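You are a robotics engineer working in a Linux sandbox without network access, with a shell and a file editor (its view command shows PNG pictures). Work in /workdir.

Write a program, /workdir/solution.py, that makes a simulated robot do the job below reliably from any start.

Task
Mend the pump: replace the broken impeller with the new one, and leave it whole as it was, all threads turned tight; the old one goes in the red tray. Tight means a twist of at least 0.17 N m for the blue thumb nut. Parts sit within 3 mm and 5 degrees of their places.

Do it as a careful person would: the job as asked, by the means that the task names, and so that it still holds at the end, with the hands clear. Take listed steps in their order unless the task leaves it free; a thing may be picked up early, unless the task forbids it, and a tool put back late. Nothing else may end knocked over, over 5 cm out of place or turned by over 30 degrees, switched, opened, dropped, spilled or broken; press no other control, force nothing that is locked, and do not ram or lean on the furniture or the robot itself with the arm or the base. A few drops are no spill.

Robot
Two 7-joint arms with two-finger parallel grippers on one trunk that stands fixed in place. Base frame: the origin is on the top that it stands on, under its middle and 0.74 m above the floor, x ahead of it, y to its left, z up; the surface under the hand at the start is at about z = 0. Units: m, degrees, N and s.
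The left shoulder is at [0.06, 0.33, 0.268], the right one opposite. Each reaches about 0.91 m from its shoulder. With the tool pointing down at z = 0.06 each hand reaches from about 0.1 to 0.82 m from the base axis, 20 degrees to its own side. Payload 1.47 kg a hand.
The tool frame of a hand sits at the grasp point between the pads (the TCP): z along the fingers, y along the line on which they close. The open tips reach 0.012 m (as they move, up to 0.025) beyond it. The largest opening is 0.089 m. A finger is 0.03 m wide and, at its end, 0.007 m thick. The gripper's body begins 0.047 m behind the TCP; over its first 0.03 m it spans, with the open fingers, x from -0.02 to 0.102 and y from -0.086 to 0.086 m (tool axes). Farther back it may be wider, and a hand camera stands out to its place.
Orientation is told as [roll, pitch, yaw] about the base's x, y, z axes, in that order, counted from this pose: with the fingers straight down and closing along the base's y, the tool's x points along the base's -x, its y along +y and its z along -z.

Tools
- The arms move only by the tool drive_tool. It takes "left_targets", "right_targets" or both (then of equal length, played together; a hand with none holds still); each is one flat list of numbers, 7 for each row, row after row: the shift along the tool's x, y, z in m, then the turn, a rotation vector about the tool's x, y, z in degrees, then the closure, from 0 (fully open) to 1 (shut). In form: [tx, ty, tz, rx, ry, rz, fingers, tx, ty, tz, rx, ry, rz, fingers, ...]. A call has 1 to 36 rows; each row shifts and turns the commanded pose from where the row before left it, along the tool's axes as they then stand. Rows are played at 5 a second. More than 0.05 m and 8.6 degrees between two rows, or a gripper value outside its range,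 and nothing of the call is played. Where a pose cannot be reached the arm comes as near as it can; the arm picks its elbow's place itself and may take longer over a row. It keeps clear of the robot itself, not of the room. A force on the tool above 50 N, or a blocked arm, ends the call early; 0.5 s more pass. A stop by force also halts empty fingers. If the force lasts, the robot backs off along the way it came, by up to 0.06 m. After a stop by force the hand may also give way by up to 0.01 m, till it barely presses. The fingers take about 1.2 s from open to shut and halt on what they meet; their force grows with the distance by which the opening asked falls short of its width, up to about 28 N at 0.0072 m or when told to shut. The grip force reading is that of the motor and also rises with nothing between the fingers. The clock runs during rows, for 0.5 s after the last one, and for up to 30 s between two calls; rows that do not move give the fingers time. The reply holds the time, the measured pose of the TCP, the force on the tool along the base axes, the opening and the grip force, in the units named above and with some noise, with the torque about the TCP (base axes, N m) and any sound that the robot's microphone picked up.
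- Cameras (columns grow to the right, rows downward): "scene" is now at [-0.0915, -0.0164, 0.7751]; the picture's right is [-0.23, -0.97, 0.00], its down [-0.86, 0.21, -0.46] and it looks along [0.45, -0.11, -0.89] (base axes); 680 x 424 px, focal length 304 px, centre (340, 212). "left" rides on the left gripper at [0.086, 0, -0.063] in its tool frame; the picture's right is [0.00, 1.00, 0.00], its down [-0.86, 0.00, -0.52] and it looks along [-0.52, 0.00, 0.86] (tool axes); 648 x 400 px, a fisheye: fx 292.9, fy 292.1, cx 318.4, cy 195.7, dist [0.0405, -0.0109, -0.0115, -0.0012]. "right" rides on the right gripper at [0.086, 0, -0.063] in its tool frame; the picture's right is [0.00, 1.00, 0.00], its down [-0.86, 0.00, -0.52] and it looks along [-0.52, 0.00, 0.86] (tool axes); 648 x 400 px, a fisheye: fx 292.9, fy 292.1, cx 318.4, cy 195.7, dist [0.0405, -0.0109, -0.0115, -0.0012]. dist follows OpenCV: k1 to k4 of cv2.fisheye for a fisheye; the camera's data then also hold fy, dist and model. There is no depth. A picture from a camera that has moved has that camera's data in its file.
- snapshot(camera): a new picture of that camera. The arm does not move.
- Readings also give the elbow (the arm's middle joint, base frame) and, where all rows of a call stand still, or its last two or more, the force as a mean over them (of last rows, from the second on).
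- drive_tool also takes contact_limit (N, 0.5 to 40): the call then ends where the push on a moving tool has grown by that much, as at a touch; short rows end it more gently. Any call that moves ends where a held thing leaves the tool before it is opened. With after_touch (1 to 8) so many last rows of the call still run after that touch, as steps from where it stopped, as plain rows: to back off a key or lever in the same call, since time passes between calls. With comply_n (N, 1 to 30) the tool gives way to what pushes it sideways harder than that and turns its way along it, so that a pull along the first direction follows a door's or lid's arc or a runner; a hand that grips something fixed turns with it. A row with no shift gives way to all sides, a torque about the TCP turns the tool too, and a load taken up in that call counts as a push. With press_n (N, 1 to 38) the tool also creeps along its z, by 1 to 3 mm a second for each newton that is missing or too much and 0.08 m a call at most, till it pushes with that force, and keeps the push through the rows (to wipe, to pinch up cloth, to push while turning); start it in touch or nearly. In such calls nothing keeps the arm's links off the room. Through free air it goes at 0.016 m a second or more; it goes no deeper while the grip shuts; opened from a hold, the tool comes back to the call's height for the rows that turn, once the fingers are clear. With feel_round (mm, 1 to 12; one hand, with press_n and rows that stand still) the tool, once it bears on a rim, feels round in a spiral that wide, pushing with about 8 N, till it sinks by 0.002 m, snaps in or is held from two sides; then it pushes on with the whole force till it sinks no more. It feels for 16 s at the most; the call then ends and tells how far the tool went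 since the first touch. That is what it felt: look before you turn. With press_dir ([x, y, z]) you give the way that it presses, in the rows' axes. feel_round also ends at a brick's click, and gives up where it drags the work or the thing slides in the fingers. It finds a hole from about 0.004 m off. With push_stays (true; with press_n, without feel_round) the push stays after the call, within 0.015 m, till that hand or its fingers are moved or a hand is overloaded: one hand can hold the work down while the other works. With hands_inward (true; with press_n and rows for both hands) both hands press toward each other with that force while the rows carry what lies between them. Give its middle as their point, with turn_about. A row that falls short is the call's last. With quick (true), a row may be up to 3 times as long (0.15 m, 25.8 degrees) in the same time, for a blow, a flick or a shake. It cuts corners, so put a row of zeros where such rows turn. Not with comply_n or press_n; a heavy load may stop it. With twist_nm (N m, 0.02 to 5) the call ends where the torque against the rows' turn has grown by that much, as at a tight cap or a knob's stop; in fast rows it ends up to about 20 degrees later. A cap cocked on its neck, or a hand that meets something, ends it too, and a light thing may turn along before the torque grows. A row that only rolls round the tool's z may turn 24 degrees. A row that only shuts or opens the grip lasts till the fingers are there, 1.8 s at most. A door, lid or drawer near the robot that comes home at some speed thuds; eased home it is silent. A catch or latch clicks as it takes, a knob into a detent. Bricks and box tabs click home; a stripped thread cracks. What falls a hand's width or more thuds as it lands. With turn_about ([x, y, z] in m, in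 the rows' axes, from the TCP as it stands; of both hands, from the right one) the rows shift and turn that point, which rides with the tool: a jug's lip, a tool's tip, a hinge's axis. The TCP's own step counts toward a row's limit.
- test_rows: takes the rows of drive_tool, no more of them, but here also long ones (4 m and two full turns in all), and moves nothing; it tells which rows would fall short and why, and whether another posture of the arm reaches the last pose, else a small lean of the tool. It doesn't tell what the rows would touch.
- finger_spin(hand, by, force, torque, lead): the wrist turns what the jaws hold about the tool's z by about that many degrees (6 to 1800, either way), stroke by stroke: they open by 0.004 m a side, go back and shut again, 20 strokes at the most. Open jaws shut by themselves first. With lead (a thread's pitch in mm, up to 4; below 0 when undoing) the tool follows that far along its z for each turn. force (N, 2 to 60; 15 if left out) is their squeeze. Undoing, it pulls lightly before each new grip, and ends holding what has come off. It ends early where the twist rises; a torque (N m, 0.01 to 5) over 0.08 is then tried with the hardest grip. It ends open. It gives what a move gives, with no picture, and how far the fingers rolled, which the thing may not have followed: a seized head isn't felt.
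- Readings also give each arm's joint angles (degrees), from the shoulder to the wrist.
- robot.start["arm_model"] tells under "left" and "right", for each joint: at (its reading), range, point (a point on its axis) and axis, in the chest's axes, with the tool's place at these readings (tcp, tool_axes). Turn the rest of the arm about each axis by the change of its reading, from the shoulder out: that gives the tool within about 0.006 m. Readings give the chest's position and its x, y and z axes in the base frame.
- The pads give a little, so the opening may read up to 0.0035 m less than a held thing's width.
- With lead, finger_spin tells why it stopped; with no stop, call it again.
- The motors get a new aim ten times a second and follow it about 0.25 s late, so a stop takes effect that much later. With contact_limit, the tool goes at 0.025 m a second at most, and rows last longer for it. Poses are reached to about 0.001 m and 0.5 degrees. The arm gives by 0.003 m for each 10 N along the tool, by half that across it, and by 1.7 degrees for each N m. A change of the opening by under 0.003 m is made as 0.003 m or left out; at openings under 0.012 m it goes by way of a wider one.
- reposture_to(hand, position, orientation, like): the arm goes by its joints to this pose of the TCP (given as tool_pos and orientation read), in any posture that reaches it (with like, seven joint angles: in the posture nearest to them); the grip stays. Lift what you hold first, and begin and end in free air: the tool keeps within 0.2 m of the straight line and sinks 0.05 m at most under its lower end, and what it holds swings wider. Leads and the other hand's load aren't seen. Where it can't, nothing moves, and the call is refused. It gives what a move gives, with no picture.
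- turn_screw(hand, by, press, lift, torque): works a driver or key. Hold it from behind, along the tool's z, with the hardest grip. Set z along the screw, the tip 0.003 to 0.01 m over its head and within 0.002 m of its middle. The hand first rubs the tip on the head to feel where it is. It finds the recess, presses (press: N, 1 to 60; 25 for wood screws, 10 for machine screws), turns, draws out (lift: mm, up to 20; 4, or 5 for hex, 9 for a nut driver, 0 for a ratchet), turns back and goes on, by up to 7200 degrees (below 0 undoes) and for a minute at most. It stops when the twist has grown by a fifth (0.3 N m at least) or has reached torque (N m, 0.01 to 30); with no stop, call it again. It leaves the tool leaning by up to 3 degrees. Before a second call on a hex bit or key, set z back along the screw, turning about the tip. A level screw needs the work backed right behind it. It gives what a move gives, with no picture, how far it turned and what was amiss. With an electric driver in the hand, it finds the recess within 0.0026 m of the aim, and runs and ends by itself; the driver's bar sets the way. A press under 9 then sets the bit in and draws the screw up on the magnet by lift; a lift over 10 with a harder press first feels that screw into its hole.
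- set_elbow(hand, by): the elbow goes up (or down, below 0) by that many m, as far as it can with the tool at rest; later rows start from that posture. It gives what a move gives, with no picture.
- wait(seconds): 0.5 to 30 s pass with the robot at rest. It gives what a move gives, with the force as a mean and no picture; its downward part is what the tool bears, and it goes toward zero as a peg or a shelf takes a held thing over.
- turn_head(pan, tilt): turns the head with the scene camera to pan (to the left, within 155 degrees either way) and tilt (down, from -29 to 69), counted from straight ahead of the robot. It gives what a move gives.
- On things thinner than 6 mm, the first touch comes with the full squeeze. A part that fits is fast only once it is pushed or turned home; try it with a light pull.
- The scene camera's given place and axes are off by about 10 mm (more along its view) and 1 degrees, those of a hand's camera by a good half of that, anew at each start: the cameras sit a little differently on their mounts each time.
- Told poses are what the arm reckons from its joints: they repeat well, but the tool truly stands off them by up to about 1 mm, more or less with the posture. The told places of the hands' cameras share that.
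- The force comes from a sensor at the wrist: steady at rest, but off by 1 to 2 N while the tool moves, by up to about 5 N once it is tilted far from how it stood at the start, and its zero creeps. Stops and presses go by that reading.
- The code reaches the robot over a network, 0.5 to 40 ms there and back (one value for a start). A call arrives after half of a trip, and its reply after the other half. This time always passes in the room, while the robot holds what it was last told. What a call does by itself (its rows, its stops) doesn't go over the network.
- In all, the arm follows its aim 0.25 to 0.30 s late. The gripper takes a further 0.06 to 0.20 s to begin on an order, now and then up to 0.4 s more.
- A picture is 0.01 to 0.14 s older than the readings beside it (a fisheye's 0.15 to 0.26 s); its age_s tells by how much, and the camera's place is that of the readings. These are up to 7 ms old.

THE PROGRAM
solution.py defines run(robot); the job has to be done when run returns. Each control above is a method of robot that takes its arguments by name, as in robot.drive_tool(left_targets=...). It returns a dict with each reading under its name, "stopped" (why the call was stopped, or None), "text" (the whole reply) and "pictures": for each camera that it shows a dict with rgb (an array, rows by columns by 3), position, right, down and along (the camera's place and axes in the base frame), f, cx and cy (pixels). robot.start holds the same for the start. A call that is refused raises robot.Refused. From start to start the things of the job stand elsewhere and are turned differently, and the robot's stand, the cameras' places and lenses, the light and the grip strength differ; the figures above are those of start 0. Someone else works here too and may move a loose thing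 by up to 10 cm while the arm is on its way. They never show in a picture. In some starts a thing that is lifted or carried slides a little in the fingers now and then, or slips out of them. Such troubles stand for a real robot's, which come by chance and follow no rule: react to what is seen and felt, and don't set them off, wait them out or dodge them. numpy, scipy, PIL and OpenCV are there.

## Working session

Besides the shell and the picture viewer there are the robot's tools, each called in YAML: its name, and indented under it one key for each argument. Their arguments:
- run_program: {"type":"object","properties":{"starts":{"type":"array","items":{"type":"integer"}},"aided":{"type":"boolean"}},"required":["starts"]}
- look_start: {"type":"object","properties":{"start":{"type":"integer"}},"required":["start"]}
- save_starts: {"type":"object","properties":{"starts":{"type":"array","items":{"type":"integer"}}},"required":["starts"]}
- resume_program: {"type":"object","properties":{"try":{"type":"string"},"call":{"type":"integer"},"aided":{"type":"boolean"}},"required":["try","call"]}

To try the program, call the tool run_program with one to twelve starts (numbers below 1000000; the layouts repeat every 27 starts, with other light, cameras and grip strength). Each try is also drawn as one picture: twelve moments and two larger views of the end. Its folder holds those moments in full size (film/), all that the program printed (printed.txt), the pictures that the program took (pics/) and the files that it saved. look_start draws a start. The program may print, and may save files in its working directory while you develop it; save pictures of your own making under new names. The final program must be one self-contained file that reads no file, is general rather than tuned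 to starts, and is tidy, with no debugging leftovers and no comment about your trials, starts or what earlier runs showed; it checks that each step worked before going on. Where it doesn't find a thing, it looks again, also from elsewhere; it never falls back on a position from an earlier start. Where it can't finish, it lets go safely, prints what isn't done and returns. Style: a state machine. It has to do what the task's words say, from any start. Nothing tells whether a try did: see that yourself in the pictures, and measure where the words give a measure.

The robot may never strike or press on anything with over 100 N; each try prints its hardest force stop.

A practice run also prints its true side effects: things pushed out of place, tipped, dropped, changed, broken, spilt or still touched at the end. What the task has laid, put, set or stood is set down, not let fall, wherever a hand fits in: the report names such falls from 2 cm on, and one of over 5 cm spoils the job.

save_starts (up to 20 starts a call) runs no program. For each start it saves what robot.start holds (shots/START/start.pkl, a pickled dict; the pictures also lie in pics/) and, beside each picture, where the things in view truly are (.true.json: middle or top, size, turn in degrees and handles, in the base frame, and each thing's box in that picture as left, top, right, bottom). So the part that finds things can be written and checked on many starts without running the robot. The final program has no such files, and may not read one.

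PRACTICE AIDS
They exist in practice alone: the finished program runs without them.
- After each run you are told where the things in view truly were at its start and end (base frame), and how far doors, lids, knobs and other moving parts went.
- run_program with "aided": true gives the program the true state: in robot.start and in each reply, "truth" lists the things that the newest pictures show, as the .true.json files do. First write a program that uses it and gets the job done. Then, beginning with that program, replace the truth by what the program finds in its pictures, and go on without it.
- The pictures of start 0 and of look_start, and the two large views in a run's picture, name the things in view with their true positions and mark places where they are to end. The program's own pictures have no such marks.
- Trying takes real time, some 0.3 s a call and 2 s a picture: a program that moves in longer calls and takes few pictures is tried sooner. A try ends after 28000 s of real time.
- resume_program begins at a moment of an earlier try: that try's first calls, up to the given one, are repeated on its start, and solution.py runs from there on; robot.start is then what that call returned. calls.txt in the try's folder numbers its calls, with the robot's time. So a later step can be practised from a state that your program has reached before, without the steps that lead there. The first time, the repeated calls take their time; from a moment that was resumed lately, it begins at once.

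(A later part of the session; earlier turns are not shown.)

View /workdir/tmp/o.png

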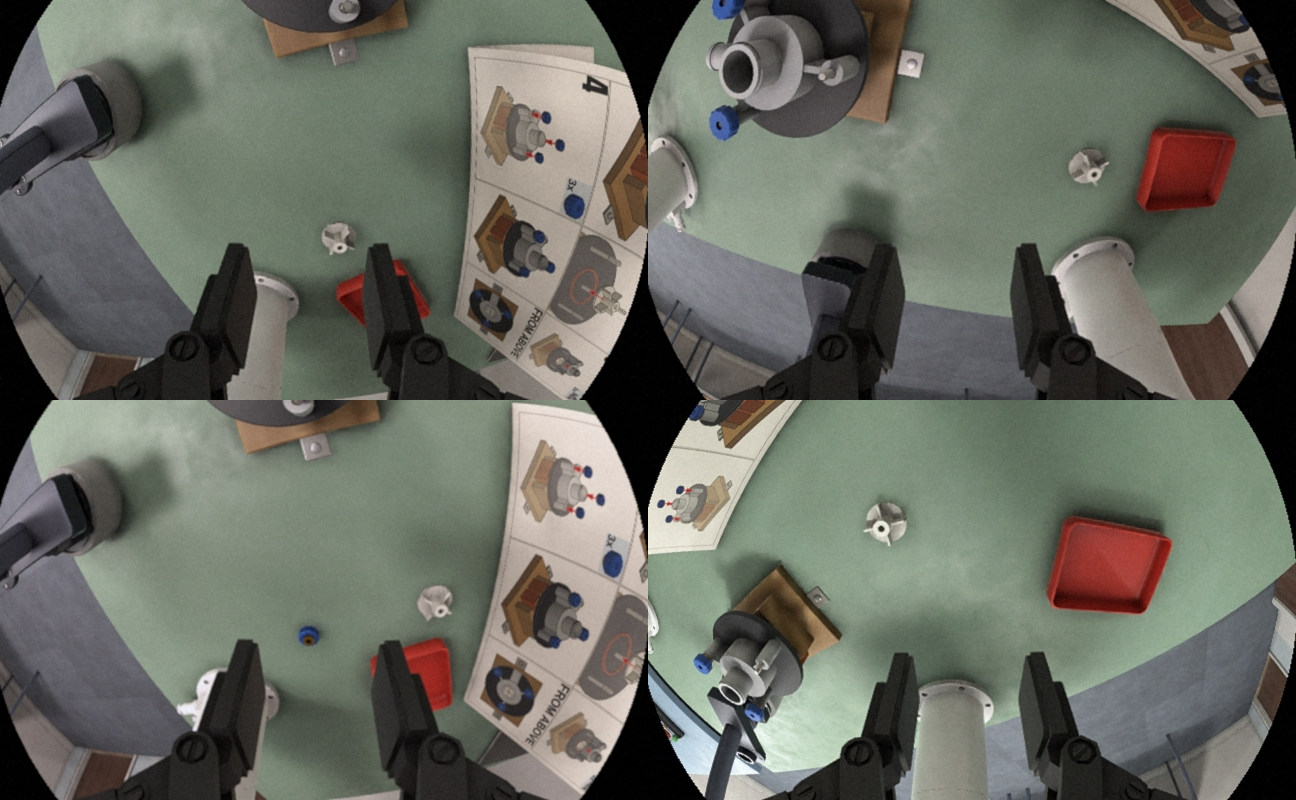

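```bash
cd /workdir; ls; ls src tmp | head -100; wc -l src/*; cat build.sh
```

```text
body.py
build.sh
lib0.py
log.txt
pics
probe.py
resume.txt
runs
shots
solution.py
src
start0
tmp
src:
10_geometry.py
20_shapes.py
30_vision.py
35_scene.py
38_bench.py
40_hand.py
50_mechanic.py
55_threads.py
60_job.py
90_debug.py
95_exp.py

tmp:
20_shapes_dims.py
95_exp_insert.py
D.pkl
D2.pkl
a.png
b.png
dev.py
dims.py
dims2.py
e1.py
ed.py
g0.png
g1.png
g2.png
lg.sh
list.py
lk.py
mont.py
o.png
park.py
park2.py
park3.py
sc.sh
sm.sh
src_v1
t1.py
t2.py
t20.py
t21.py
t3.py
t4.py
t5.py
t6.py
t7.py
t8.py
t9.py
  185 src/10_geometry.py
   57 src/20_shapes.py
  201 src/30_vision.py
  175 src/35_scene.py
  128 src/38_bench.py
  180 src/40_hand.py
  360 src/50_mechanic.py
   96 src/55_threads.py
  198 src/60_job.py
   99 src/90_debug.py
   47 src/95_exp.py
 1726 total
#!/bin/sh
cd /workdir
if [ "$1" = final ]; then cat src/[1-8]*.py > solution.py; else cat src/[1-9]*.py > solution.py; fi
python3 -c "import solution" && wc -l solution.py
```

```bash
cd /workdir; cat src/10_geometry.py src/20_shapes.py src/30_vision.py
```

```text
import collections
import contextlib
import copy
import enum
import functools
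import itertools
import math

import cv2
import numpy as np
from scipy import ndimage
from scipy.spatial.transform import Rotation

# ---------------------------------------------------------------- geometry

UP = np.array([0.0, 0.0, 1.0])
FINGERS_DOWN = np.diag([1.0, -1.0, -1.0])
POSTS = SHOULDER, MAST, LEFT_SHOULDER = np.array([(0.06, -0.33, 0), (0, 0, 0), (0.06, 0.33, 0)])


def wrap(angle, period=360.0):
    return (angle + period / 2) % period - period / 2


def unit(angle):
    return np.array([math.cos(math.radians(angle)), math.sin(math.radians(angle)), 0.0])


def bearing(vector):
    return math.degrees(math.atan2(vector[1], vector[0]))


def rotation(vector):
    return Rotation.from_rotvec(np.array(vector, float), degrees=True).as_matrix()


def rotation_vector(matrix):
    return Rotation.from_matrix(matrix[:3, :3]).as_rotvec(degrees=True)


def frame(origin=(0, 0, 0), axes=None):
    pose = np.eye(4)
    pose[:3, 3] = origin
    if axes is not None:
        pose[:3, :3] = axes
    return pose


def spin(angle):
    return frame(axes=rotation([0, 0, angle]))


def inverse(pose):
    return np.linalg.inv(pose)


def put(pose, points):
    return np.asarray(points, float) @ pose[:3, :3].T + pose[:3, 3]


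def raised(pose, by):
    return frame(by * UP) @ pose


def at_height(pose, z):
    return raised(pose, z - pose[2, 3])


def apart(first, second):
    """Distance between two poses as seen from above."""
    return float(np.linalg.norm(first[:2, 3] - second[:2, 3]))


def tilt(pose):
    return math.degrees(math.acos(np.clip(pose[2, 2], -1, 1)))


def tool_pose(point, heading, lean=(0, 0, 0)):
    """Fingers down and the camera toward `heading`, then leant by a rotation vector."""
    return frame(point, rotation(lean) @ rotation([0, 0, heading]) @ FINGERS_DOWN)


def pitched_tool(point, heading, pitch):
    """Leant about the line on which the fingers close; a positive pitch lowers the camera."""
    return tool_pose(point, heading, pitch * unit(heading + 90))


def lean_of(tool):
    axis = np.cross(-UP, tool[:3, 2])
    return axis / max(np.linalg.norm(axis), 1e-9) * (180 - tilt(tool))


def heading_of(tool):
    return bearing(rotation(-lean_of(tool)) @ tool[:3, 0])


class Solid:
    """A box, or a tube about its own z."""

    def __init__(self, pose, half, is_round=False, bore=0.0):
        self.pose, self.half = pose, np.array(half, float)
        self.is_round, self.bore = is_round, bore

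    def local(self, points):
        return (points - self.pose[:3, 3]) @ self.pose[:3, :3]

    def depth(self, eye, rays):
        """How far along each ray from the eye the solid is met; infinite where it is missed."""
        start, rays = self.local(eye), rays @ self.pose[:3, :3] + 1e-12
        half = np.maximum(self.half - 0.0003, 1e-5)
        ends = np.stack([(-half - start) / rays, (half - start) / rays])
        enter, leave = ends.min(axis=0).max(axis=1), ends.max(axis=0).min(axis=1)
        if self.is_round:
            a, b = np.sum(rays[:, :2] ** 2, axis=1), rays[:, :2] @ start[:2]
            root = np.sqrt(np.maximum(b * b - a * (start[:2] @ start[:2] - half[0] ** 2), 0))
            enter, leave = np.maximum(enter, (-b - root) / a), np.minimum(leave, (-b + root) / a)
        return np.where(np.maximum(enter, 0) < leave, enter, np.inf)

    def surface(self, step):
        """Points all over the outside."""
        spans = [np.linspace(-1, 1, math.ceil(2 * half / step) + 1) for half in self.half]
        points = np.stack(np.meshgrid(*spans), axis=-1).reshape(-1, 3)
        points = points[np.abs(points).max(axis=1) == 1]
        if self.is_round:
            points[:, :2] /= np.maximum(np.linalg.norm(points[:, :2], axis=1, keepdims=True), 1)
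        return put(self.pose, points * self.half)

    def edges(self, eye, step):
        """Points on the rims and outlines, with the direction of the edge at each."""
        points, tangents = [], []

        def line(middle, axis):
            count = max(1, round(2 * self.half[axis] / step))
            along = np.eye(3)[axis]
            points.append(middle + np.outer((2 * np.arange(count) + 1) / count - 1, along * self.half[axis]))
            tangents.append(np.tile(along, (count, 1)))

        if self.is_round:
            for radius in filter(None, (self.half[0], self.bore)):
                angles = np.linspace(0, 2 * np.pi, max(12, round(2 * np.pi * radius / step)), endpoint=False)
                ring = np.stack([np.cos(angles), np.sin(angles), 0 * angles], axis=1)
                for end in (-1, 1):
                    points.append(ring * radius + end * self.half[2] * UP)
                    tangents.append(np.cross(UP, ring))
            seen_from = self.local(eye)
            reach = np.hypot(*seen_from[:2])
            if reach > self.half[0]:
                aside = math.degrees(math.acos(self.half[0] / reach))
                for side in (-1, 1):
                    line(self.half[0] * unit(bearing(seen_from) + side * aside), 2)
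        else:
            for axis in range(3):
                for signs in ((-1, -1), (-1, 1), (1, -1), (1, 1)):
                    line(self.half * np.insert(signs, axis, 0), axis)
        return put(self.pose, np.vstack(points)), np.vstack(tangents) @ self.pose[:3, :3].T


def box(x, y, z, pose=np.eye(4)):
    spans = np.array([x, y, z], float)
    return Solid(pose @ frame(spans.mean(axis=1)), np.ptp(spans, axis=1) / 2)


def tube(radius, z, bore=0.0, pose=np.eye(4)):
    return Solid(pose @ frame(np.mean(z) * UP), (radius, radius, np.ptp(z) / 2), True, bore)


def placed(solids, pose):
    return [Solid(pose @ solid.pose, solid.half, solid.is_round, solid.bore) for solid in solids]


def nearest(solids, eye, rays):
    """How far along each ray the first of the solids is met."""
    depth = np.full(len(rays), np.inf)
    if solids and len(rays):
        middles = np.array([solid.pose[:3, 3] for solid in solids]) - eye
        along = np.maximum(middles @ (rays / np.linalg.norm(rays, axis=1, keepdims=True)).T, 0).max(axis=1)
        for solid, passing in zip(solids, np.sum(middles ** 2, axis=1) - along ** 2):
            if passing < solid.half @ solid.half:
                depth = np.minimum(depth, solid.depth(eye, rays))
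    return depth


def surface(solids, step=0.005):
    return np.vstack([solid.surface(step) for solid in solids])


# ---------------------------------------------------------------- the shapes of things
# Every part has its origin in the middle of its underside. The pump's is on its axis, in
# the top of the plate, with x toward the stud that lies opposite the outlet.

BOARD_HEIGHT, PLATE_HEIGHT = 0.012, 0.074
BOSS_TOP, STUD_TOP, SHAFT_TOP = 0.0314, 0.0436, 0.020
THREAD, PITCH = 0.0064, 0.001
TRAY_FLOOR = 0.004

STUDS = [spin(angle) @ frame((0.053, 0, 0)) for angle in (0, 125, -125)]
PLATE = [tube(0.0658, (-0.003, 0))]
PINS = [tube(0.003, (0, STUD_TOP), pose=stud) for stud in STUDS] + [tube(0.003, (0, SHAFT_TOP))]
STAND = [box((-0.075, 0.075), (-0.06, 0.06), (-0.074, -0.062)), box((-0.1, 0.1), (-0.012, 0.012), (-0.074, -0.068)),
         box((-0.04, 0.04), (-0.04, 0.04), (-0.062, -0.003))]

MAST_FOOT = [box((-0.12, 0.072), (-0.03, 0.03), (0, 0.1))]
COLUMNS = [tube(0.045, (0, 0.27), pose=frame(post)) for post in (SHOULDER, LEFT_SHOULDER)]

OUTLET = frame((0, 0, 0.0151), rotation([0, -90, 0]))
HOUSING = [tube(0.0325, (0, 0.0315)), tube(0.0168, (0.0315, 0.0584), bore=0.0132),
           tube(0.0106, (0.026, 0.066), 0.0078, OUTLET), tube(0.0118, (0.06, 0.063), pose=OUTLET),
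           *(tube(0.008, (0, BOSS_TOP), 0.00345, stud) for stud in STUDS),
           *(box((-0.024, -0.006), (-0.0023, 0.0023), (0, 0.0291), stud) for stud in STUDS)]
KNOB = [tube(0.01215, (0.0053, 0.0142)), tube(0.0032, (0.0149, 0.015))]
COLLAR = [tube(0.007, (0, 0.0045), bore=0.003)]
ROTOR = [tube(0.0211, (0.001, 0.003)), tube(0.0081, (0.003, 0.023), bore=0.0032)]
VANES = [box((0.007, 0.0211), (-0.0012, 0.0012), (0.003, 0.0148), spin(angle)) for angle in (0, 90, 180, 270)]
TRAY = [box((-0.063, 0.063), (-0.048, 0.048), (0, TRAY_FLOOR)),
        *(box((-0.0635, 0.0635), (side * 0.0475, side * 0.049), (0, 0.025)) for side in (-1, 1)),
        *(box((side * 0.062, side * 0.0635), (-0.049, 0.049), (0, 0.025)) for side in (-1, 1))]


def finger_reach(gap):
    """How far the finger tips stand out beyond the TCP."""
    return float(np.interp(gap, (0, 0.018, 0.036, 0.053, 0.071, 0.089),
                           (0.0248, 0.0259, 0.0254, 0.0229, 0.0192, 0.0128)))


def fingers(gap):
    """The fingers and their links, in the tool's frame."""
    tip, solids = finger_reach(gap), [box((-0.025, 0.025), (-0.06, 0.06), (-0.08, -0.045))]
    for side in (-1, 1):
        pad = side * gap / 2
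        solids += [box((-0.015, 0.015), (pad, pad + side * 0.008), (tip - 0.045, tip)),
                   box((-0.015, 0.015), (pad + side * 0.004, pad + side * 0.014), (tip - 0.06, tip - 0.02)),
                   box((-0.018, 0.018), (pad + side * 0.005, pad + side * 0.045), (-0.06, tip - 0.042))]
    return solids


WRIST = [box((0.02, 0.105), (-0.022, 0.022), (-0.10, -0.052)), tube(0.047, (-0.17, -0.08)), tube(0.075, (-0.28, -0.17))]
FOREARM = surface([box((0, 0.33), (-0.05, 0.05), (-0.055, -0.054))], 0.015)  # its underside, from the wrist joint


@functools.cache
def hand_points(opening):
    return surface(fingers(opening) + WRIST, 0.01)

# ---------------------------------------------------------------- pictures

def chroma(rgb):
    """Greenness and warmth, which hardly change with the brightness."""
    red, green, blue = np.moveaxis(np.log(rgb + 6), -1, 0)
    return np.stack([green - (red + blue) / 2, (red - blue) / 2], axis=-1)


class Camera:
    """What all pictures of the hand camera share: its lens, its mounting and the table's colour."""

    def __init__(self, picture, tool):
        axes = np.array([picture[key] for key in ("right", "down", "along")]).T
        self.mount = inverse(tool) @ frame(picture["position"], Rotation.from_matrix(axes).as_matrix())
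        self.focal = np.array([picture["f"], picture["fy"]])
        self.centre = np.array([picture["cx"], picture["cy"]])
        self.lens = [*picture["dist"][::-1], 1.0]
        self.table = np.zeros(2)

    def learn_table(self, views):
        """Colours are told apart by how they differ from the table's, which cancels the light's cast."""
        points = np.mgrid[0.05:0.4:0.01, -0.45:0.2:0.01, 0:1].reshape(3, -1).T
        tones = np.vstack([view.sample(view.chroma, points[view.sees(points)]) for view in views])
        self.table = np.median(tones[tones[:, 0] > np.percentile(tones[:, 0], 30)], axis=0)


class View:
    """A picture of the hand camera and the pose of the tool that it was taken from."""

    def __init__(self, camera, picture, tool, gap):
        self.camera, self.tool, self.fingers = camera, tool, placed(fingers(gap), tool)
        self.rgb = cv2.GaussianBlur(np.asarray(picture["rgb"], np.float32), (0, 0), 0.7)
        self.chroma = chroma(cv2.GaussianBlur(self.rgb, (0, 0), 0.9))
        self.masks = {}

    @property
    def pose(self):
        return self.tool @ self.camera.mount

    @property
    def eye(self):
        return self.pose[:3, 3]

    def project(self, points):
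        q = put(inverse(self.pose), points)
        aside = np.linalg.norm(q[..., :2], axis=-1, keepdims=True) + 1e-12
        angle = np.minimum(np.arctan2(aside, q[..., 2:]), 1.4)
        bent = angle * np.polyval(self.camera.lens, angle ** 2)
        return self.camera.centre + self.camera.focal * q[..., :2] / aside * bent

    def rays(self, pixels):
        flat = (np.asarray(pixels, float) - self.camera.centre) / self.camera.focal
        angle = bent = np.linalg.norm(flat, axis=-1, keepdims=True) + 1e-12
        for _ in range(5):
            angle = bent / np.polyval(self.camera.lens, angle ** 2)
        return np.concatenate([flat / bent * np.sin(angle), np.cos(angle)], axis=-1) @ self.pose[:3, :3].T

    def on_level(self, pixels, z):
        rays = self.rays(pixels)
        return self.eye + rays * (z - self.eye[2]) / np.minimum(rays[..., 2:], -0.05)

    def pixel_size(self, point):
        return float(np.linalg.norm(point - self.eye) / self.camera.focal[0])

    def inside(self, pixels):
        in_frame = np.all((pixels > 3) & (pixels < np.array(self.rgb.shape[1::-1]) - 4), axis=-1)
        return in_frame & (np.linalg.norm((pixels - self.camera.centre) / self.camera.focal, axis=-1) < 1.06)

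    def sees(self, points, screens=()):
        hidden = nearest([*screens, *self.fingers], self.eye, points - self.eye) < 1
        return self.inside(self.project(points)) & ~hidden

    def sample(self, image, points):
        pixels = self.project(points)
        columns, rows = (np.round(pixels) * self.inside(pixels)[..., None]).astype(int).T
        return image[rows, columns]

    def mask(self, colour):
        if not self.masks:
            green, warm = np.moveaxis(self.chroma - self.camera.table, -1, 0)
            light = self.rgb.mean(axis=2)
            table = (green > -0.045) & (green < 0.07) & (np.abs(warm) < 0.07) & (light > 45)
            usual = np.median(light[table]) if table.any() else 120
            grey = (green < -0.055) & (green > -0.2) & (np.abs(warm) < 0.11)
            tests = {"table": table, "blue": (warm < -0.12) & (green < -0.05), "red": (green < -0.27) & (warm > 0.12),
                     "brown": (green > -0.22) & (warm > 0.15), "pale": grey & (light > 0.4 * usual),
                     "bright": ndimage.binary_closing(grey & (light > 0.88 * usual), iterations=5)}
            lit = self.inside(np.indices(light.shape[::-1]).T)
            for name, test in tests.items():
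                self.masks[name] = cv2.morphologyEx((test & lit).astype(np.uint8), cv2.MORPH_OPEN, np.ones((3, 3))) > 0
        return self.masks[colour]

    def is_bare(self, spot, radius, screens):
        """Whether the table shows all round the spot, as far as that can be seen."""
        points = np.array([spot + share * radius * unit(angle) for share in (0.3, 0.6, 1) for angle in range(0, 360, 15)])
        return np.sum(~self.sample(self.mask("table"), points[self.sees(points, screens)])) < 0.25 * len(points)

    def blobs(self, colour, ignore=None):
        """The patches of a colour, as arrays of pixels; `ignore` tells which pixels to leave out."""
        mask = self.mask(colour).copy()
        if ignore and mask.any():
            mask[mask] = ~ignore(self, np.argwhere(mask)[:, ::-1])
            mask = ndimage.binary_opening(mask, np.ones((4, 4)))
        labels, _ = ndimage.label(mask)
        patches = [np.argwhere(labels[window] == label)[:, ::-1] + (window[1].start, window[0].start)
                   for label, window in enumerate(ndimage.find_objects(labels), 1)]
        return [patch for patch in patches if len(patch) >= 20]

    def overlap(self, solids, colour, trim=(), screens=()):
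        """How well the solids' outline and the patch of their colour cover each other (0 to 1)."""
        outline = self.project(surface(solids, 0.02))
        low, high = outline.min(axis=0), outline.max(axis=0)
        spans = np.linspace(low - 0.2 * (high - low), high + 0.2 * (high - low), 32).T
        pixels = np.stack(np.meshgrid(*spans), axis=-1).reshape(-1, 2)
        pixels = pixels[self.inside(pixels)]
        own, trimmed, other = (nearest(group, self.eye, self.rays(pixels))
                               for group in (solids, trim, [*screens, *self.fingers]))
        open_to_view = np.isinf(other) | (own < other)
        expected = (own < trimmed) & open_to_view
        coloured = self.mask(colour)[tuple(np.round(pixels).astype(int).T[::-1])] & open_to_view
        return np.sum(expected & coloured) / max(np.sum(expected | coloured), 120)

    def slopes(self, points):
        """Pixels moved per metre along each axis."""
        return (self.project(points[:, None] + 1e-5 * np.eye(3)) - self.project(points)[:, None]) / 1e-5

    def match_edges(self, solids, screens, span):
        """Looks across each visible edge of the solids for one in the picture, up to `span` pixels away.

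        Gives the points on the edges, how a move of each shows across its edge, the offsets
        found in pixels, and how clear each edge is (0 to 1).
        """
        step = 3 * self.pixel_size(solids[0].pose[:3, 3])
        points, tangents = map(np.vstack, zip(*(solid.edges(self.eye, step) for solid in solids)))
        seen = self.sees(points, [*solids, *screens])
        points, tangents = points[seen], tangents[seen]
        if len(points) == 0:
            return points, points, np.zeros(0), np.zeros(0)
        slopes = self.slopes(points)
        along = np.einsum("nk,nki->ni", tangents, slopes)
        along /= np.linalg.norm(along, axis=1, keepdims=True) + 1e-9
        across = along[:, ::-1] * (1, -1)
        offsets = np.arange(-span - 1, span + 1.1, 0.5)
        grid = self.project(points)[:, None] + offsets[:, None] * across[:, None]
        profile = sum(cv2.remap(self.rgb, (grid + side * along[:, None]).astype(np.float32), None, cv2.INTER_CUBIC)
                      for side in (-1.2, 0, 1.2)) / 3
        rise = np.linalg.norm(profile[:, 2:] - profile[:, :-2], axis=2)
        before, middle, after, offsets = rise[:, :-2], rise[:, 1:-1], rise[:, 2:], offsets[2:-2]
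        merit = np.sqrt(middle) * (middle >= before) * (middle > after) * np.exp(-(offsets / span) ** 2)
        best = np.arange(len(points)), merit.argmax(axis=1)
        bend = np.minimum(before[best] - 2 * middle[best] + after[best], -1e-6)
        found = offsets[best[1]] + 0.25 * np.clip((before[best] - after[best]) / bend, -1, 1)
        clear = (merit[best] > 0) * np.clip((middle[best] - 2) / 6, 0, 1)
        return points, np.einsum("nki,ni->nk", slopes, across), found, clear

    def match_knobs(self, solids, screens, span):
        """The same for the middles of knobs and of the blue patches nearest to them."""
        points = np.array([solid.pose[:3, 3] for solid in solids])
        middles = np.array([patch.mean(axis=0) for patch in self.blobs("blue")] + [(-999, -999)])
        offsets = middles - self.project(points)[:, None]
        offsets = offsets[np.arange(len(points)), np.linalg.norm(offsets, axis=2).argmin(axis=1)]
        clear = self.sees(points, screens) * (np.linalg.norm(offsets, axis=1) < span) * span ** 2 / 8
        return points.repeat(2, 0), self.slopes(points).swapaxes(1, 2).reshape(-1, 3), offsets.ravel(), clear.repeat(2)


def twist(values):
    return frame(values[:3], rotation(values[3:]))


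def twist_slopes(about, points, slopes):
    """Pixels per metre of shift and per degree of turn in the frame `about`."""
    slopes = slopes @ about[:3, :3]
    return np.hstack([slopes, np.radians(np.cross(put(inverse(about), points), slopes))])


def fit(shape, pose, views, leeway, about=None, screens=(), spans=(6, 4, 3, 2, 2),
        mount_leeway=(0,) * 6, match=View.match_edges):
    """Moves a shape until it lies on what the pictures show.

    `leeway` is how far it may be expected to shift and turn in the frame `about` (its own by
    default); with `mount_leeway` the camera's mounting is corrected along with it.
    Gives the pose and the share of the shape's edges that were found.
    """
    about = pose if about is None else about
    scale, camera = np.array([*leeway, *mount_leeway], float), views[0].camera
    moved, hits = np.zeros(12), []
    for span in spans:
        normal, pull, hits = np.eye(12), -moved, []
        for view in views:
            points, slopes, offsets, clear = match(view, placed(shape, pose), screens, span)
            rows = np.hstack([twist_slopes(about, points, slopes), -twist_slopes(view.pose, points, slopes)]) * scale
            weights = clear / (1 + (offsets / (0.3 * span)) ** 2) / (0.5 * span) ** 2
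            normal, pull = normal + rows.T @ (rows * weights[:, None]), pull + rows.T @ (weights * offsets)
            hits.extend(clear * (np.abs(offsets) < 1))
        step = np.linalg.solve(normal, pull)
        moved += step
        pose = about @ twist((step * scale)[:6]) @ inverse(about) @ pose
        camera.mount = camera.mount @ twist((step * scale)[6:])
    return pose, sum(hits) / max(len(hits), 20)
```

```bash
cd /workdir; cat src/35_scene.py src/38_bench.py
```

```text
# ---------------------------------------------------------------- the things on the table

CELL, CORNER, CELLS = 0.005, np.array([-0.15, -0.7]), (160, 230)
GRID = CORNER + CELL * (np.moveaxis(np.indices(CELLS), 0, -1) + 0.5)
TALL, TALLEST = 0.15, 0.29
PITCHES = range(-24, 25, 8)
DEPTH = 0.008  # how far the finger tips reach below the centre of a grip
SEAT, HAND, LOOSE, SCRAPPED, ASTRAY = "on its seat", "in the hand", "lying loose", "in the tray", "not in sight"

# The width between the pads, the height on the part's axis, and the degrees between the ways of closing.
Grip = collections.namedtuple("Grip", "width centre step")


def cells(points):
    return tuple(np.clip((np.asarray(points)[..., :2] - CORNER) // CELL, 0, np.array(CELLS) - 1).astype(int).T)


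def distances(point):
    return np.linalg.norm(GRID - point[:2], axis=-1)


def widened(heights, margin):
    size = 2 * round(margin / CELL) + 1
    return cv2.dilate(heights, cv2.getStructuringElement(cv2.MORPH_ELLIPSE, (size, size)))


def tops(solids):
    """A map of how high the solids stand."""
    heights = np.zeros(CELLS)
    for solid in solids:
        points = solid.surface(0.004)
        np.maximum.at(heights, cells(points), points[:, 2])
    return heights


def carve(heights, views):
    """Lowers a map of how high anything can stand: where the table is seen, nothing is in the line of sight."""
    heights = heights.copy()
    for view in views:
        bare = ndimage.binary_erosion(view.mask("table"))
        for z in (0, 0.015, 0.03, 0.05, 0.08, 0.11, 0.14, 0.17, 0.2, 0.23, 0.26):
            doubtful = heights > z
            points = np.insert(GRID[doubtful], 2, z, axis=1)
            if z < view.eye[2] - 0.05:
                heights[doubtful] = np.where(view.sample(bare, points), z, heights[doubtful])
    return np.minimum(heights, ndimage.median_filter(heights, 3))


class Relief:
    """A height map that tells what room the hand has."""

    MARGINS = (0, 0.005, 0.01, 0.015, 0.02, 0.03)

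    def __init__(self, heights):
        self.layers = {margin: widened(heights, margin) for margin in self.MARGINS}

    def rise_needed(self, points, margin):
        return float(np.max(self.layers[margin][cells(points)] - points[:, 2]))

    def room(self, points):
        """The widest sideways margin that the points keep; below zero where they touch."""
        return max([margin for margin in self.MARGINS if self.rise_needed(points, margin) < 0], default=-1)


class Part:
    """A loose thing: what it looks like, how it can be held, and where it was last seen."""

    def __init__(self, name, shape, colour, *, grips=(), rescue=None, trim=(), period=0, tumbles=(), thread=0.0):
        self.name, self.shape, self.colour = name, shape, colour
        self.trim = list(trim)  # pieces of another colour
        self.grips, self.rescue = grips, rescue  # when it stands, the best first; when it has tumbled
        self.period = period  # degrees after which it looks the same again; 0 for a round part
        self.tumbles = tumbles  # tilts other than upright at which it can come to rest
        self.thread = thread  # how far above its seat it can be screwed
        self.points = surface(shape + self.trim)
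        self.marks = self.points[::len(self.points) // 30]
        self.height, self.radius = self.points[:, 2].max(), np.linalg.norm(self.points[:, :2], axis=1).max()
        self.middle = np.array([*self.points[:, :2].mean(axis=0), self.height / 2])
        self.pose, self.place, self.seat = None, ASTRAY, None

    @property
    def solids(self):
        return [] if self.place in (ASTRAY, HAND) else placed(self.shape + self.trim, self.pose)

    @property
    def tumbled(self):
        return tilt(self.pose) > 12

    def sits_at(self, pose):
        askew = wrap(bearing(self.pose[:, 0]) - bearing(pose[:, 0]), self.period) if self.period else 0
        return np.linalg.norm((self.pose - pose)[:3, 3]) < 0.0025 and max(tilt(self.pose), abs(askew)) < 4

    def seen_at(self, pose):
        self.pose, self.place = pose, LOOSE
        if self.seat is not None:
            seat = raised(self.seat, np.clip(pose[2, 3] - self.seat[2, 3], 0, self.thread))
            if self.sits_at(seat):
                self.pose, self.place = seat, SEAT

    def bottom(self, pose):
        return put(pose, self.points)[:, 2].min()

    def resting(self, point, level, yaw=0, tipped=0, roll=0):
        """Its pose where it lies on a level surface, with its middle over the point."""
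        pose = frame(point) @ spin(yaw) @ frame(axes=rotation([0, tipped, 0])) @ spin(roll) @ frame(-self.middle)
        return raised(pose, level - self.bottom(pose)) if tipped else at_height(pose, level)

    def rest_poses(self, point, level):
        upright = [(yaw,) for yaw in range(0, self.period or 1, 15)]
        tipped = itertools.product(range(0, 360, 30), self.tumbles, range(0, self.period or 1, 45))
        return [[self.resting(point, level, *angles) for angles in group] for group in (upright, tipped)]

    def grip_poses(self, grip):
        """Tool poses that close across it, upright or pitched."""
        centre, tools = put(self.pose, grip.centre * UP), []
        lowest = max(centre[2] - DEPTH, self.bottom(self.pose) + 0.001)
        for angle, pitch in itertools.product(range(0, 360, grip.step), PITCHES):
            across = self.pose[:3, :3] @ unit(angle)
            tool = pitched_tool(centre, bearing(across) + 90, pitch)
            uphill = 0.007 * np.clip(4 * tool[2, 0], -1, 1)  # so that the part sits near the pads' lower corner
            corner = put(tool, (uphill - 0.015 * np.sign(tool[2, 0]), 0, finger_reach(grip.width)))
            if abs(across[2]) < 0.14:
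                tools.append(tool @ frame((uphill, 0, (lowest - corner[2]) / tool[2, 2])))
        return tools

    def shows_in(self, view, pose, screens):
        return view.sees(put(pose, self.marks), screens).mean() > 0.45

    def likeness(self, pose, views, screens):
        """How well its outline covers patches of its colour, in the pictures that show its place."""
        overlaps = [view.overlap(placed(self.shape, pose), self.colour, placed(self.trim, pose), screens)
                    for view in views if self.shows_in(view, pose, screens)]
        return sum(overlaps) / max(len(overlaps), 1)

    def shuffle(self, pose, views, leeway, screens, about):
        """Moves it by coarse steps, as long as its outline comes to cover its colour better."""
        best = pose, self.likeness(pose, views, screens)
        steps = [step for step in np.diag(leeway) if step[:3].max() > 0.002 or step[3:].max() > 2]
        for share, step in itertools.product((1, 1, 0.5, 0.5), steps):
            poses = [about @ twist(sign * share * step) @ inverse(about) @ best[0] for sign in (1, -1)]
            best = surest([best, *((pose, self.likeness(pose, views, screens) - 0.005) for pose in poses)])
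        return best[0]

    def refine(self, pose, views, leeway, screens, about=None):
        """Fits it to the pictures; gives the pose and how well edges and colour bear that out."""
        about = frame(put(pose, self.middle)) if about is None else about
        fits = [fit(self.shape + self.trim, guess, views, leeway, about, screens)
                for guess in (pose, self.shuffle(pose, views, leeway, screens, about))]
        return surest([(pose, math.sqrt(support * self.likeness(pose, views, screens))) for pose, support in fits])


def surest(fits):
    return max(fits, key=lambda fitted: fitted[1])


def find_pump(views):
    """Three blue knobs, at the height of the nuts and as far apart as the studs."""
    studs = np.array([stud[:3, 3] for stud in STUDS])
    best, best_score = None, 0.5
    for view in views:
        knobs = [view.on_level(patch.mean(axis=0), PLATE_HEIGHT + BOSS_TOP + 0.01) for patch in view.blobs("blue")]
        for first, second in itertools.permutations(knobs, 2):
            for stud in studs[1:]:
                if abs(np.linalg.norm(second - first) - np.linalg.norm(stud - studs[0])) < 0.012:
                    turn = spin(bearing(second - first) - bearing(stud - studs[0]))
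                    pose = at_height(frame(first - put(turn, studs[0])) @ turn, PLATE_HEIGHT)
                    misses = [min(np.linalg.norm((knob - point)[:2]) for knob in knobs) for point in put(pose, studs)]
                    points = put(pose, studs + (BOSS_TOP + 0.01) * UP)
                    echoes = [other.sample(ndimage.binary_dilation(other.mask("blue"), iterations=8), points).mean()
                              for other in views if other is not view] if sum(misses) < 0.015 else [-9]
                    score = sum(echoes) - sum(misses) * 20
                    if score > best_score:
                        best, best_score = pose, score
    return best


KNURL, INLET = Grip(0.0245, 0.0095, 15), Grip(0.0336, 0.043, 15)
VANE_ENDS, HUB, RIM = Grip(0.042, 0.013, 90), Grip(0.016, 0.0238, 15), Grip(0.042, 0.004, 15)
ON_TABLE = (0, TRAY_FLOOR, BOARD_HEIGHT)  # levels on which a part can come to lie
ON_PUMP = (PLATE_HEIGHT, PLATE_HEIGHT + BOSS_TOP, PLATE_HEIGHT + STUD_TOP)
STANDING, LYING = (0.005, 0.005, 0.0005, 0, 0, 10), (0.005, 0.005, 0.003, 8, 8, 10)  # leeway of a fit
SURE = 0.6
OVERHANG = 0.025  # how far a tall thing may stand out beyond what is seen of it
FROM_POSTS = np.min([distances(post) for post in POSTS], axis=0)


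class Bench:
    """All that is known about the table."""

    def __init__(self):
        self.nuts = [Part("nut", KNOB, "blue", grips=[KNURL], rescue=KNURL, trim=COLLAR, tumbles=(46, 90, 180),
                          thread=THREAD) for _ in STUDS]
        self.housing = Part("housing", HOUSING, "pale", grips=[INLET], rescue=INLET._replace(centre=0.052),
                            period=360, tumbles=(90,))
        self.old = Part("old impeller", ROTOR, "brown", grips=[HUB], rescue=RIM, tumbles=(90, 130, 180))
        self.new = Part("new impeller", ROTOR + VANES, "pale", grips=[VANE_ENDS, HUB], rescue=RIM,
                        period=90, tumbles=(90, 130, 180))
        self.tray = Part("tray", TRAY, "red", period=180)
        self.parts = [*self.nuts, self.housing, self.old, self.new, self.tray]
        self.pump, self.clutter = None, np.full(CELLS, TALLEST)

    def place_pump(self, pose):
        self.pump = self.new.seat = self.old.seat = self.housing.seat = pose
        for nut, stud in zip(self.nuts, STUDS):
            nut.seat = pose @ raised(stud, BOSS_TOP)
        for part in (*self.nuts, self.housing, self.old):
            part.pose, part.place = part.seat, SEAT

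    def lying(self, place):
        return [part for part in self.parts if part.place == place]

    def fallen(self):
        """Parts that are still needed, and have tumbled or lie on the pump."""
        return [part for part in self.lying(LOOSE)
                if part not in (self.old, self.tray) and (part.tumbled or part.pose[2, 3] > 0.03)]

    def solids(self, without=None):
        pump = [] if self.pump is None else placed(PLATE + PINS + STAND, self.pump)
        return MAST_FOOT + pump + [solid for part in self.parts if part is not without for solid in part.solids]

    def screens(self, without=None):
        """All that is known to hide things from the camera."""
        return COLUMNS + self.solids(without)

    def relief(self, without=None, overhang=OVERHANG):
        """The arm keeps clear of the robot by itself, so only the feet of that count here."""
        own = (FROM_POSTS < 0.12) | (GRID[..., 0] < 0)
        unseen = max([part.height for part in self.lying(ASTRAY)], default=0)
        clutter = np.minimum(self.clutter, np.where(own, 0.02, TALLEST))
        overhangs = widened(clutter * (clutter > TALL), overhang)
        return Relief(np.max([clutter, overhangs, tops(self.solids(without)) + unseen], axis=0))

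    def parking(self, part, near):
        """Bare spots on the table that leave room round the part, the handiest first."""
        heights = np.pad(np.maximum(self.clutter, tops(self.solids()))[1:-1, 1:-1], 1, constant_values=TALLEST)
        from_low, from_high, from_tall = (CELL * ndimage.distance_transform_edt(heights < z) for z in (0.002, 0.045, TALL))
        room = np.minimum(from_low - part.radius, from_high - 0.045)
        awkward = sum(np.maximum(berth - distances(post), 0) for post, berth in zip(POSTS, (0.27, 0.21, 0.26)))
        awkward += sum(np.maximum(lack, 0) for lack in (0.19 - from_tall, distances(SHOULDER) - 0.52, 3 * (0.04 - room)))
        cost = np.where((room > 0.012) & (GRID[..., 0] > 0.1), 0.2 * distances(near) + awkward, np.inf)
        for _ in range(6):
            if np.isfinite(cost).any():
                spot = np.append(GRID[np.unravel_index(cost.argmin(), CELLS)], 0)
                cost[distances(spot) < 0.06] = np.inf
                yield spot

    def distrust(self, point, radius):
        """Counts a place as cluttered until the table is seen there again."""
        self.clutter = np.maximum(self.clutter, 0.03 * (distances(point) < radius))

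    def account_for(self, solids):
        """What is known by its shape no longer counts as clutter."""
        self.clutter[widened(tops(solids), 0.02) > 0] = 0

    def is_in_tray(self, point):
        return bool(np.all(np.abs(put(inverse(self.tray.pose), point)) < (0.055, 0.04, 0.03)))

    def shows_in_tray(self, part, view):
        return any(self.is_in_tray(point) for point, _ in self.leads(part, part.colour, [view], (TRAY_FLOOR,)))

    def leads(self, part, colour, views, levels):
        """Where patches of the colour and of the part's size would lie on these levels, if something bears it there."""
        known, on_pump = widened(tops(self.solids(part)), 0.005 + part.radius / 2), levels is ON_PUMP
        alike = [solid for other in self.parts if other is not part and other.colour == part.colour
                 for solid in other.solids] + ([] if on_pump else placed(PLATE, self.pump))

        def ignore(view, pixels):
            points = view.on_level(pixels, levels[0] + part.height / 2)
            off_map = np.linalg.norm(GRID[cells(points)] - points[:, :2], axis=1) > CELL
            walled = (self.clutter[cells(points)] > 0.12) | (FROM_POSTS[cells(points)] < 0.075)
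            return off_map | walled | np.isfinite(nearest(alike, view.eye, view.rays(pixels)))

        found = [(put(part.seat, part.middle), part.seat[2, 3])] if on_pump and part.seat is not None else []
        for view in views:
            for patch, level in itertools.product(view.blobs(colour, ignore), levels):
                point = view.on_level(patch.mean(axis=0), level + part.height / 2)
                size = math.sqrt(len(patch)) * view.pixel_size(point) / (2 * part.radius)
                fresh = all(np.linalg.norm(point - other) > 0.15 * part.radius for other, _ in found)
                if 0.3 < size < 1.2 and fresh and level <= known[cells(point)] + 0.002:
                    found.append((point, level))
        return found

    def locate(self, part, views):
        """The part's likeliest pose in the pictures, and how well they bear it out."""
        screens, fits, on_plate = self.screens(part), [(None, 0.0)], copy.copy(part)
        on_plate.colour = part.colour.replace("pale", "bright")  # the plate is a dull grey itself
        for model, levels, leeway in ((part, ON_TABLE, STANDING), (on_plate, ON_PUMP, LYING)):
            ranked = []
            for point, level in self.leads(part, model.colour, views, levels):
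                pose = part.resting(point, level)
                nearby = sorted((view for view in views if part.shows_in(view, pose, screens)),
                                key=lambda view: view.pixel_size(point))[:3]
                ranked.append((model.likeness(pose, nearby, screens) + 0.04 * len(nearby), point, level, nearby))
            for likeness, point, level, nearby in sorted(ranked, key=lambda lead: -lead[0])[:4]:
                if likeness < 0.32 or surest(fits)[1] > 0.72:
                    break
                for guesses, play, tries in zip(part.rest_poses(point, level), (leeway, LYING), (6, 3)):
                    guesses.sort(key=lambda pose: -model.likeness(pose, nearby, screens))
                    for pose, score in (model.refine(guess, nearby, play, screens) for guess in guesses[:tries]):
                        sunk = max(level - part.bottom(pose) - 0.002, 0)
                        fits.append((pose, score - 0.07 * (tilt(pose) > 12) - 30 * sunk))
        return surest(fits)
```

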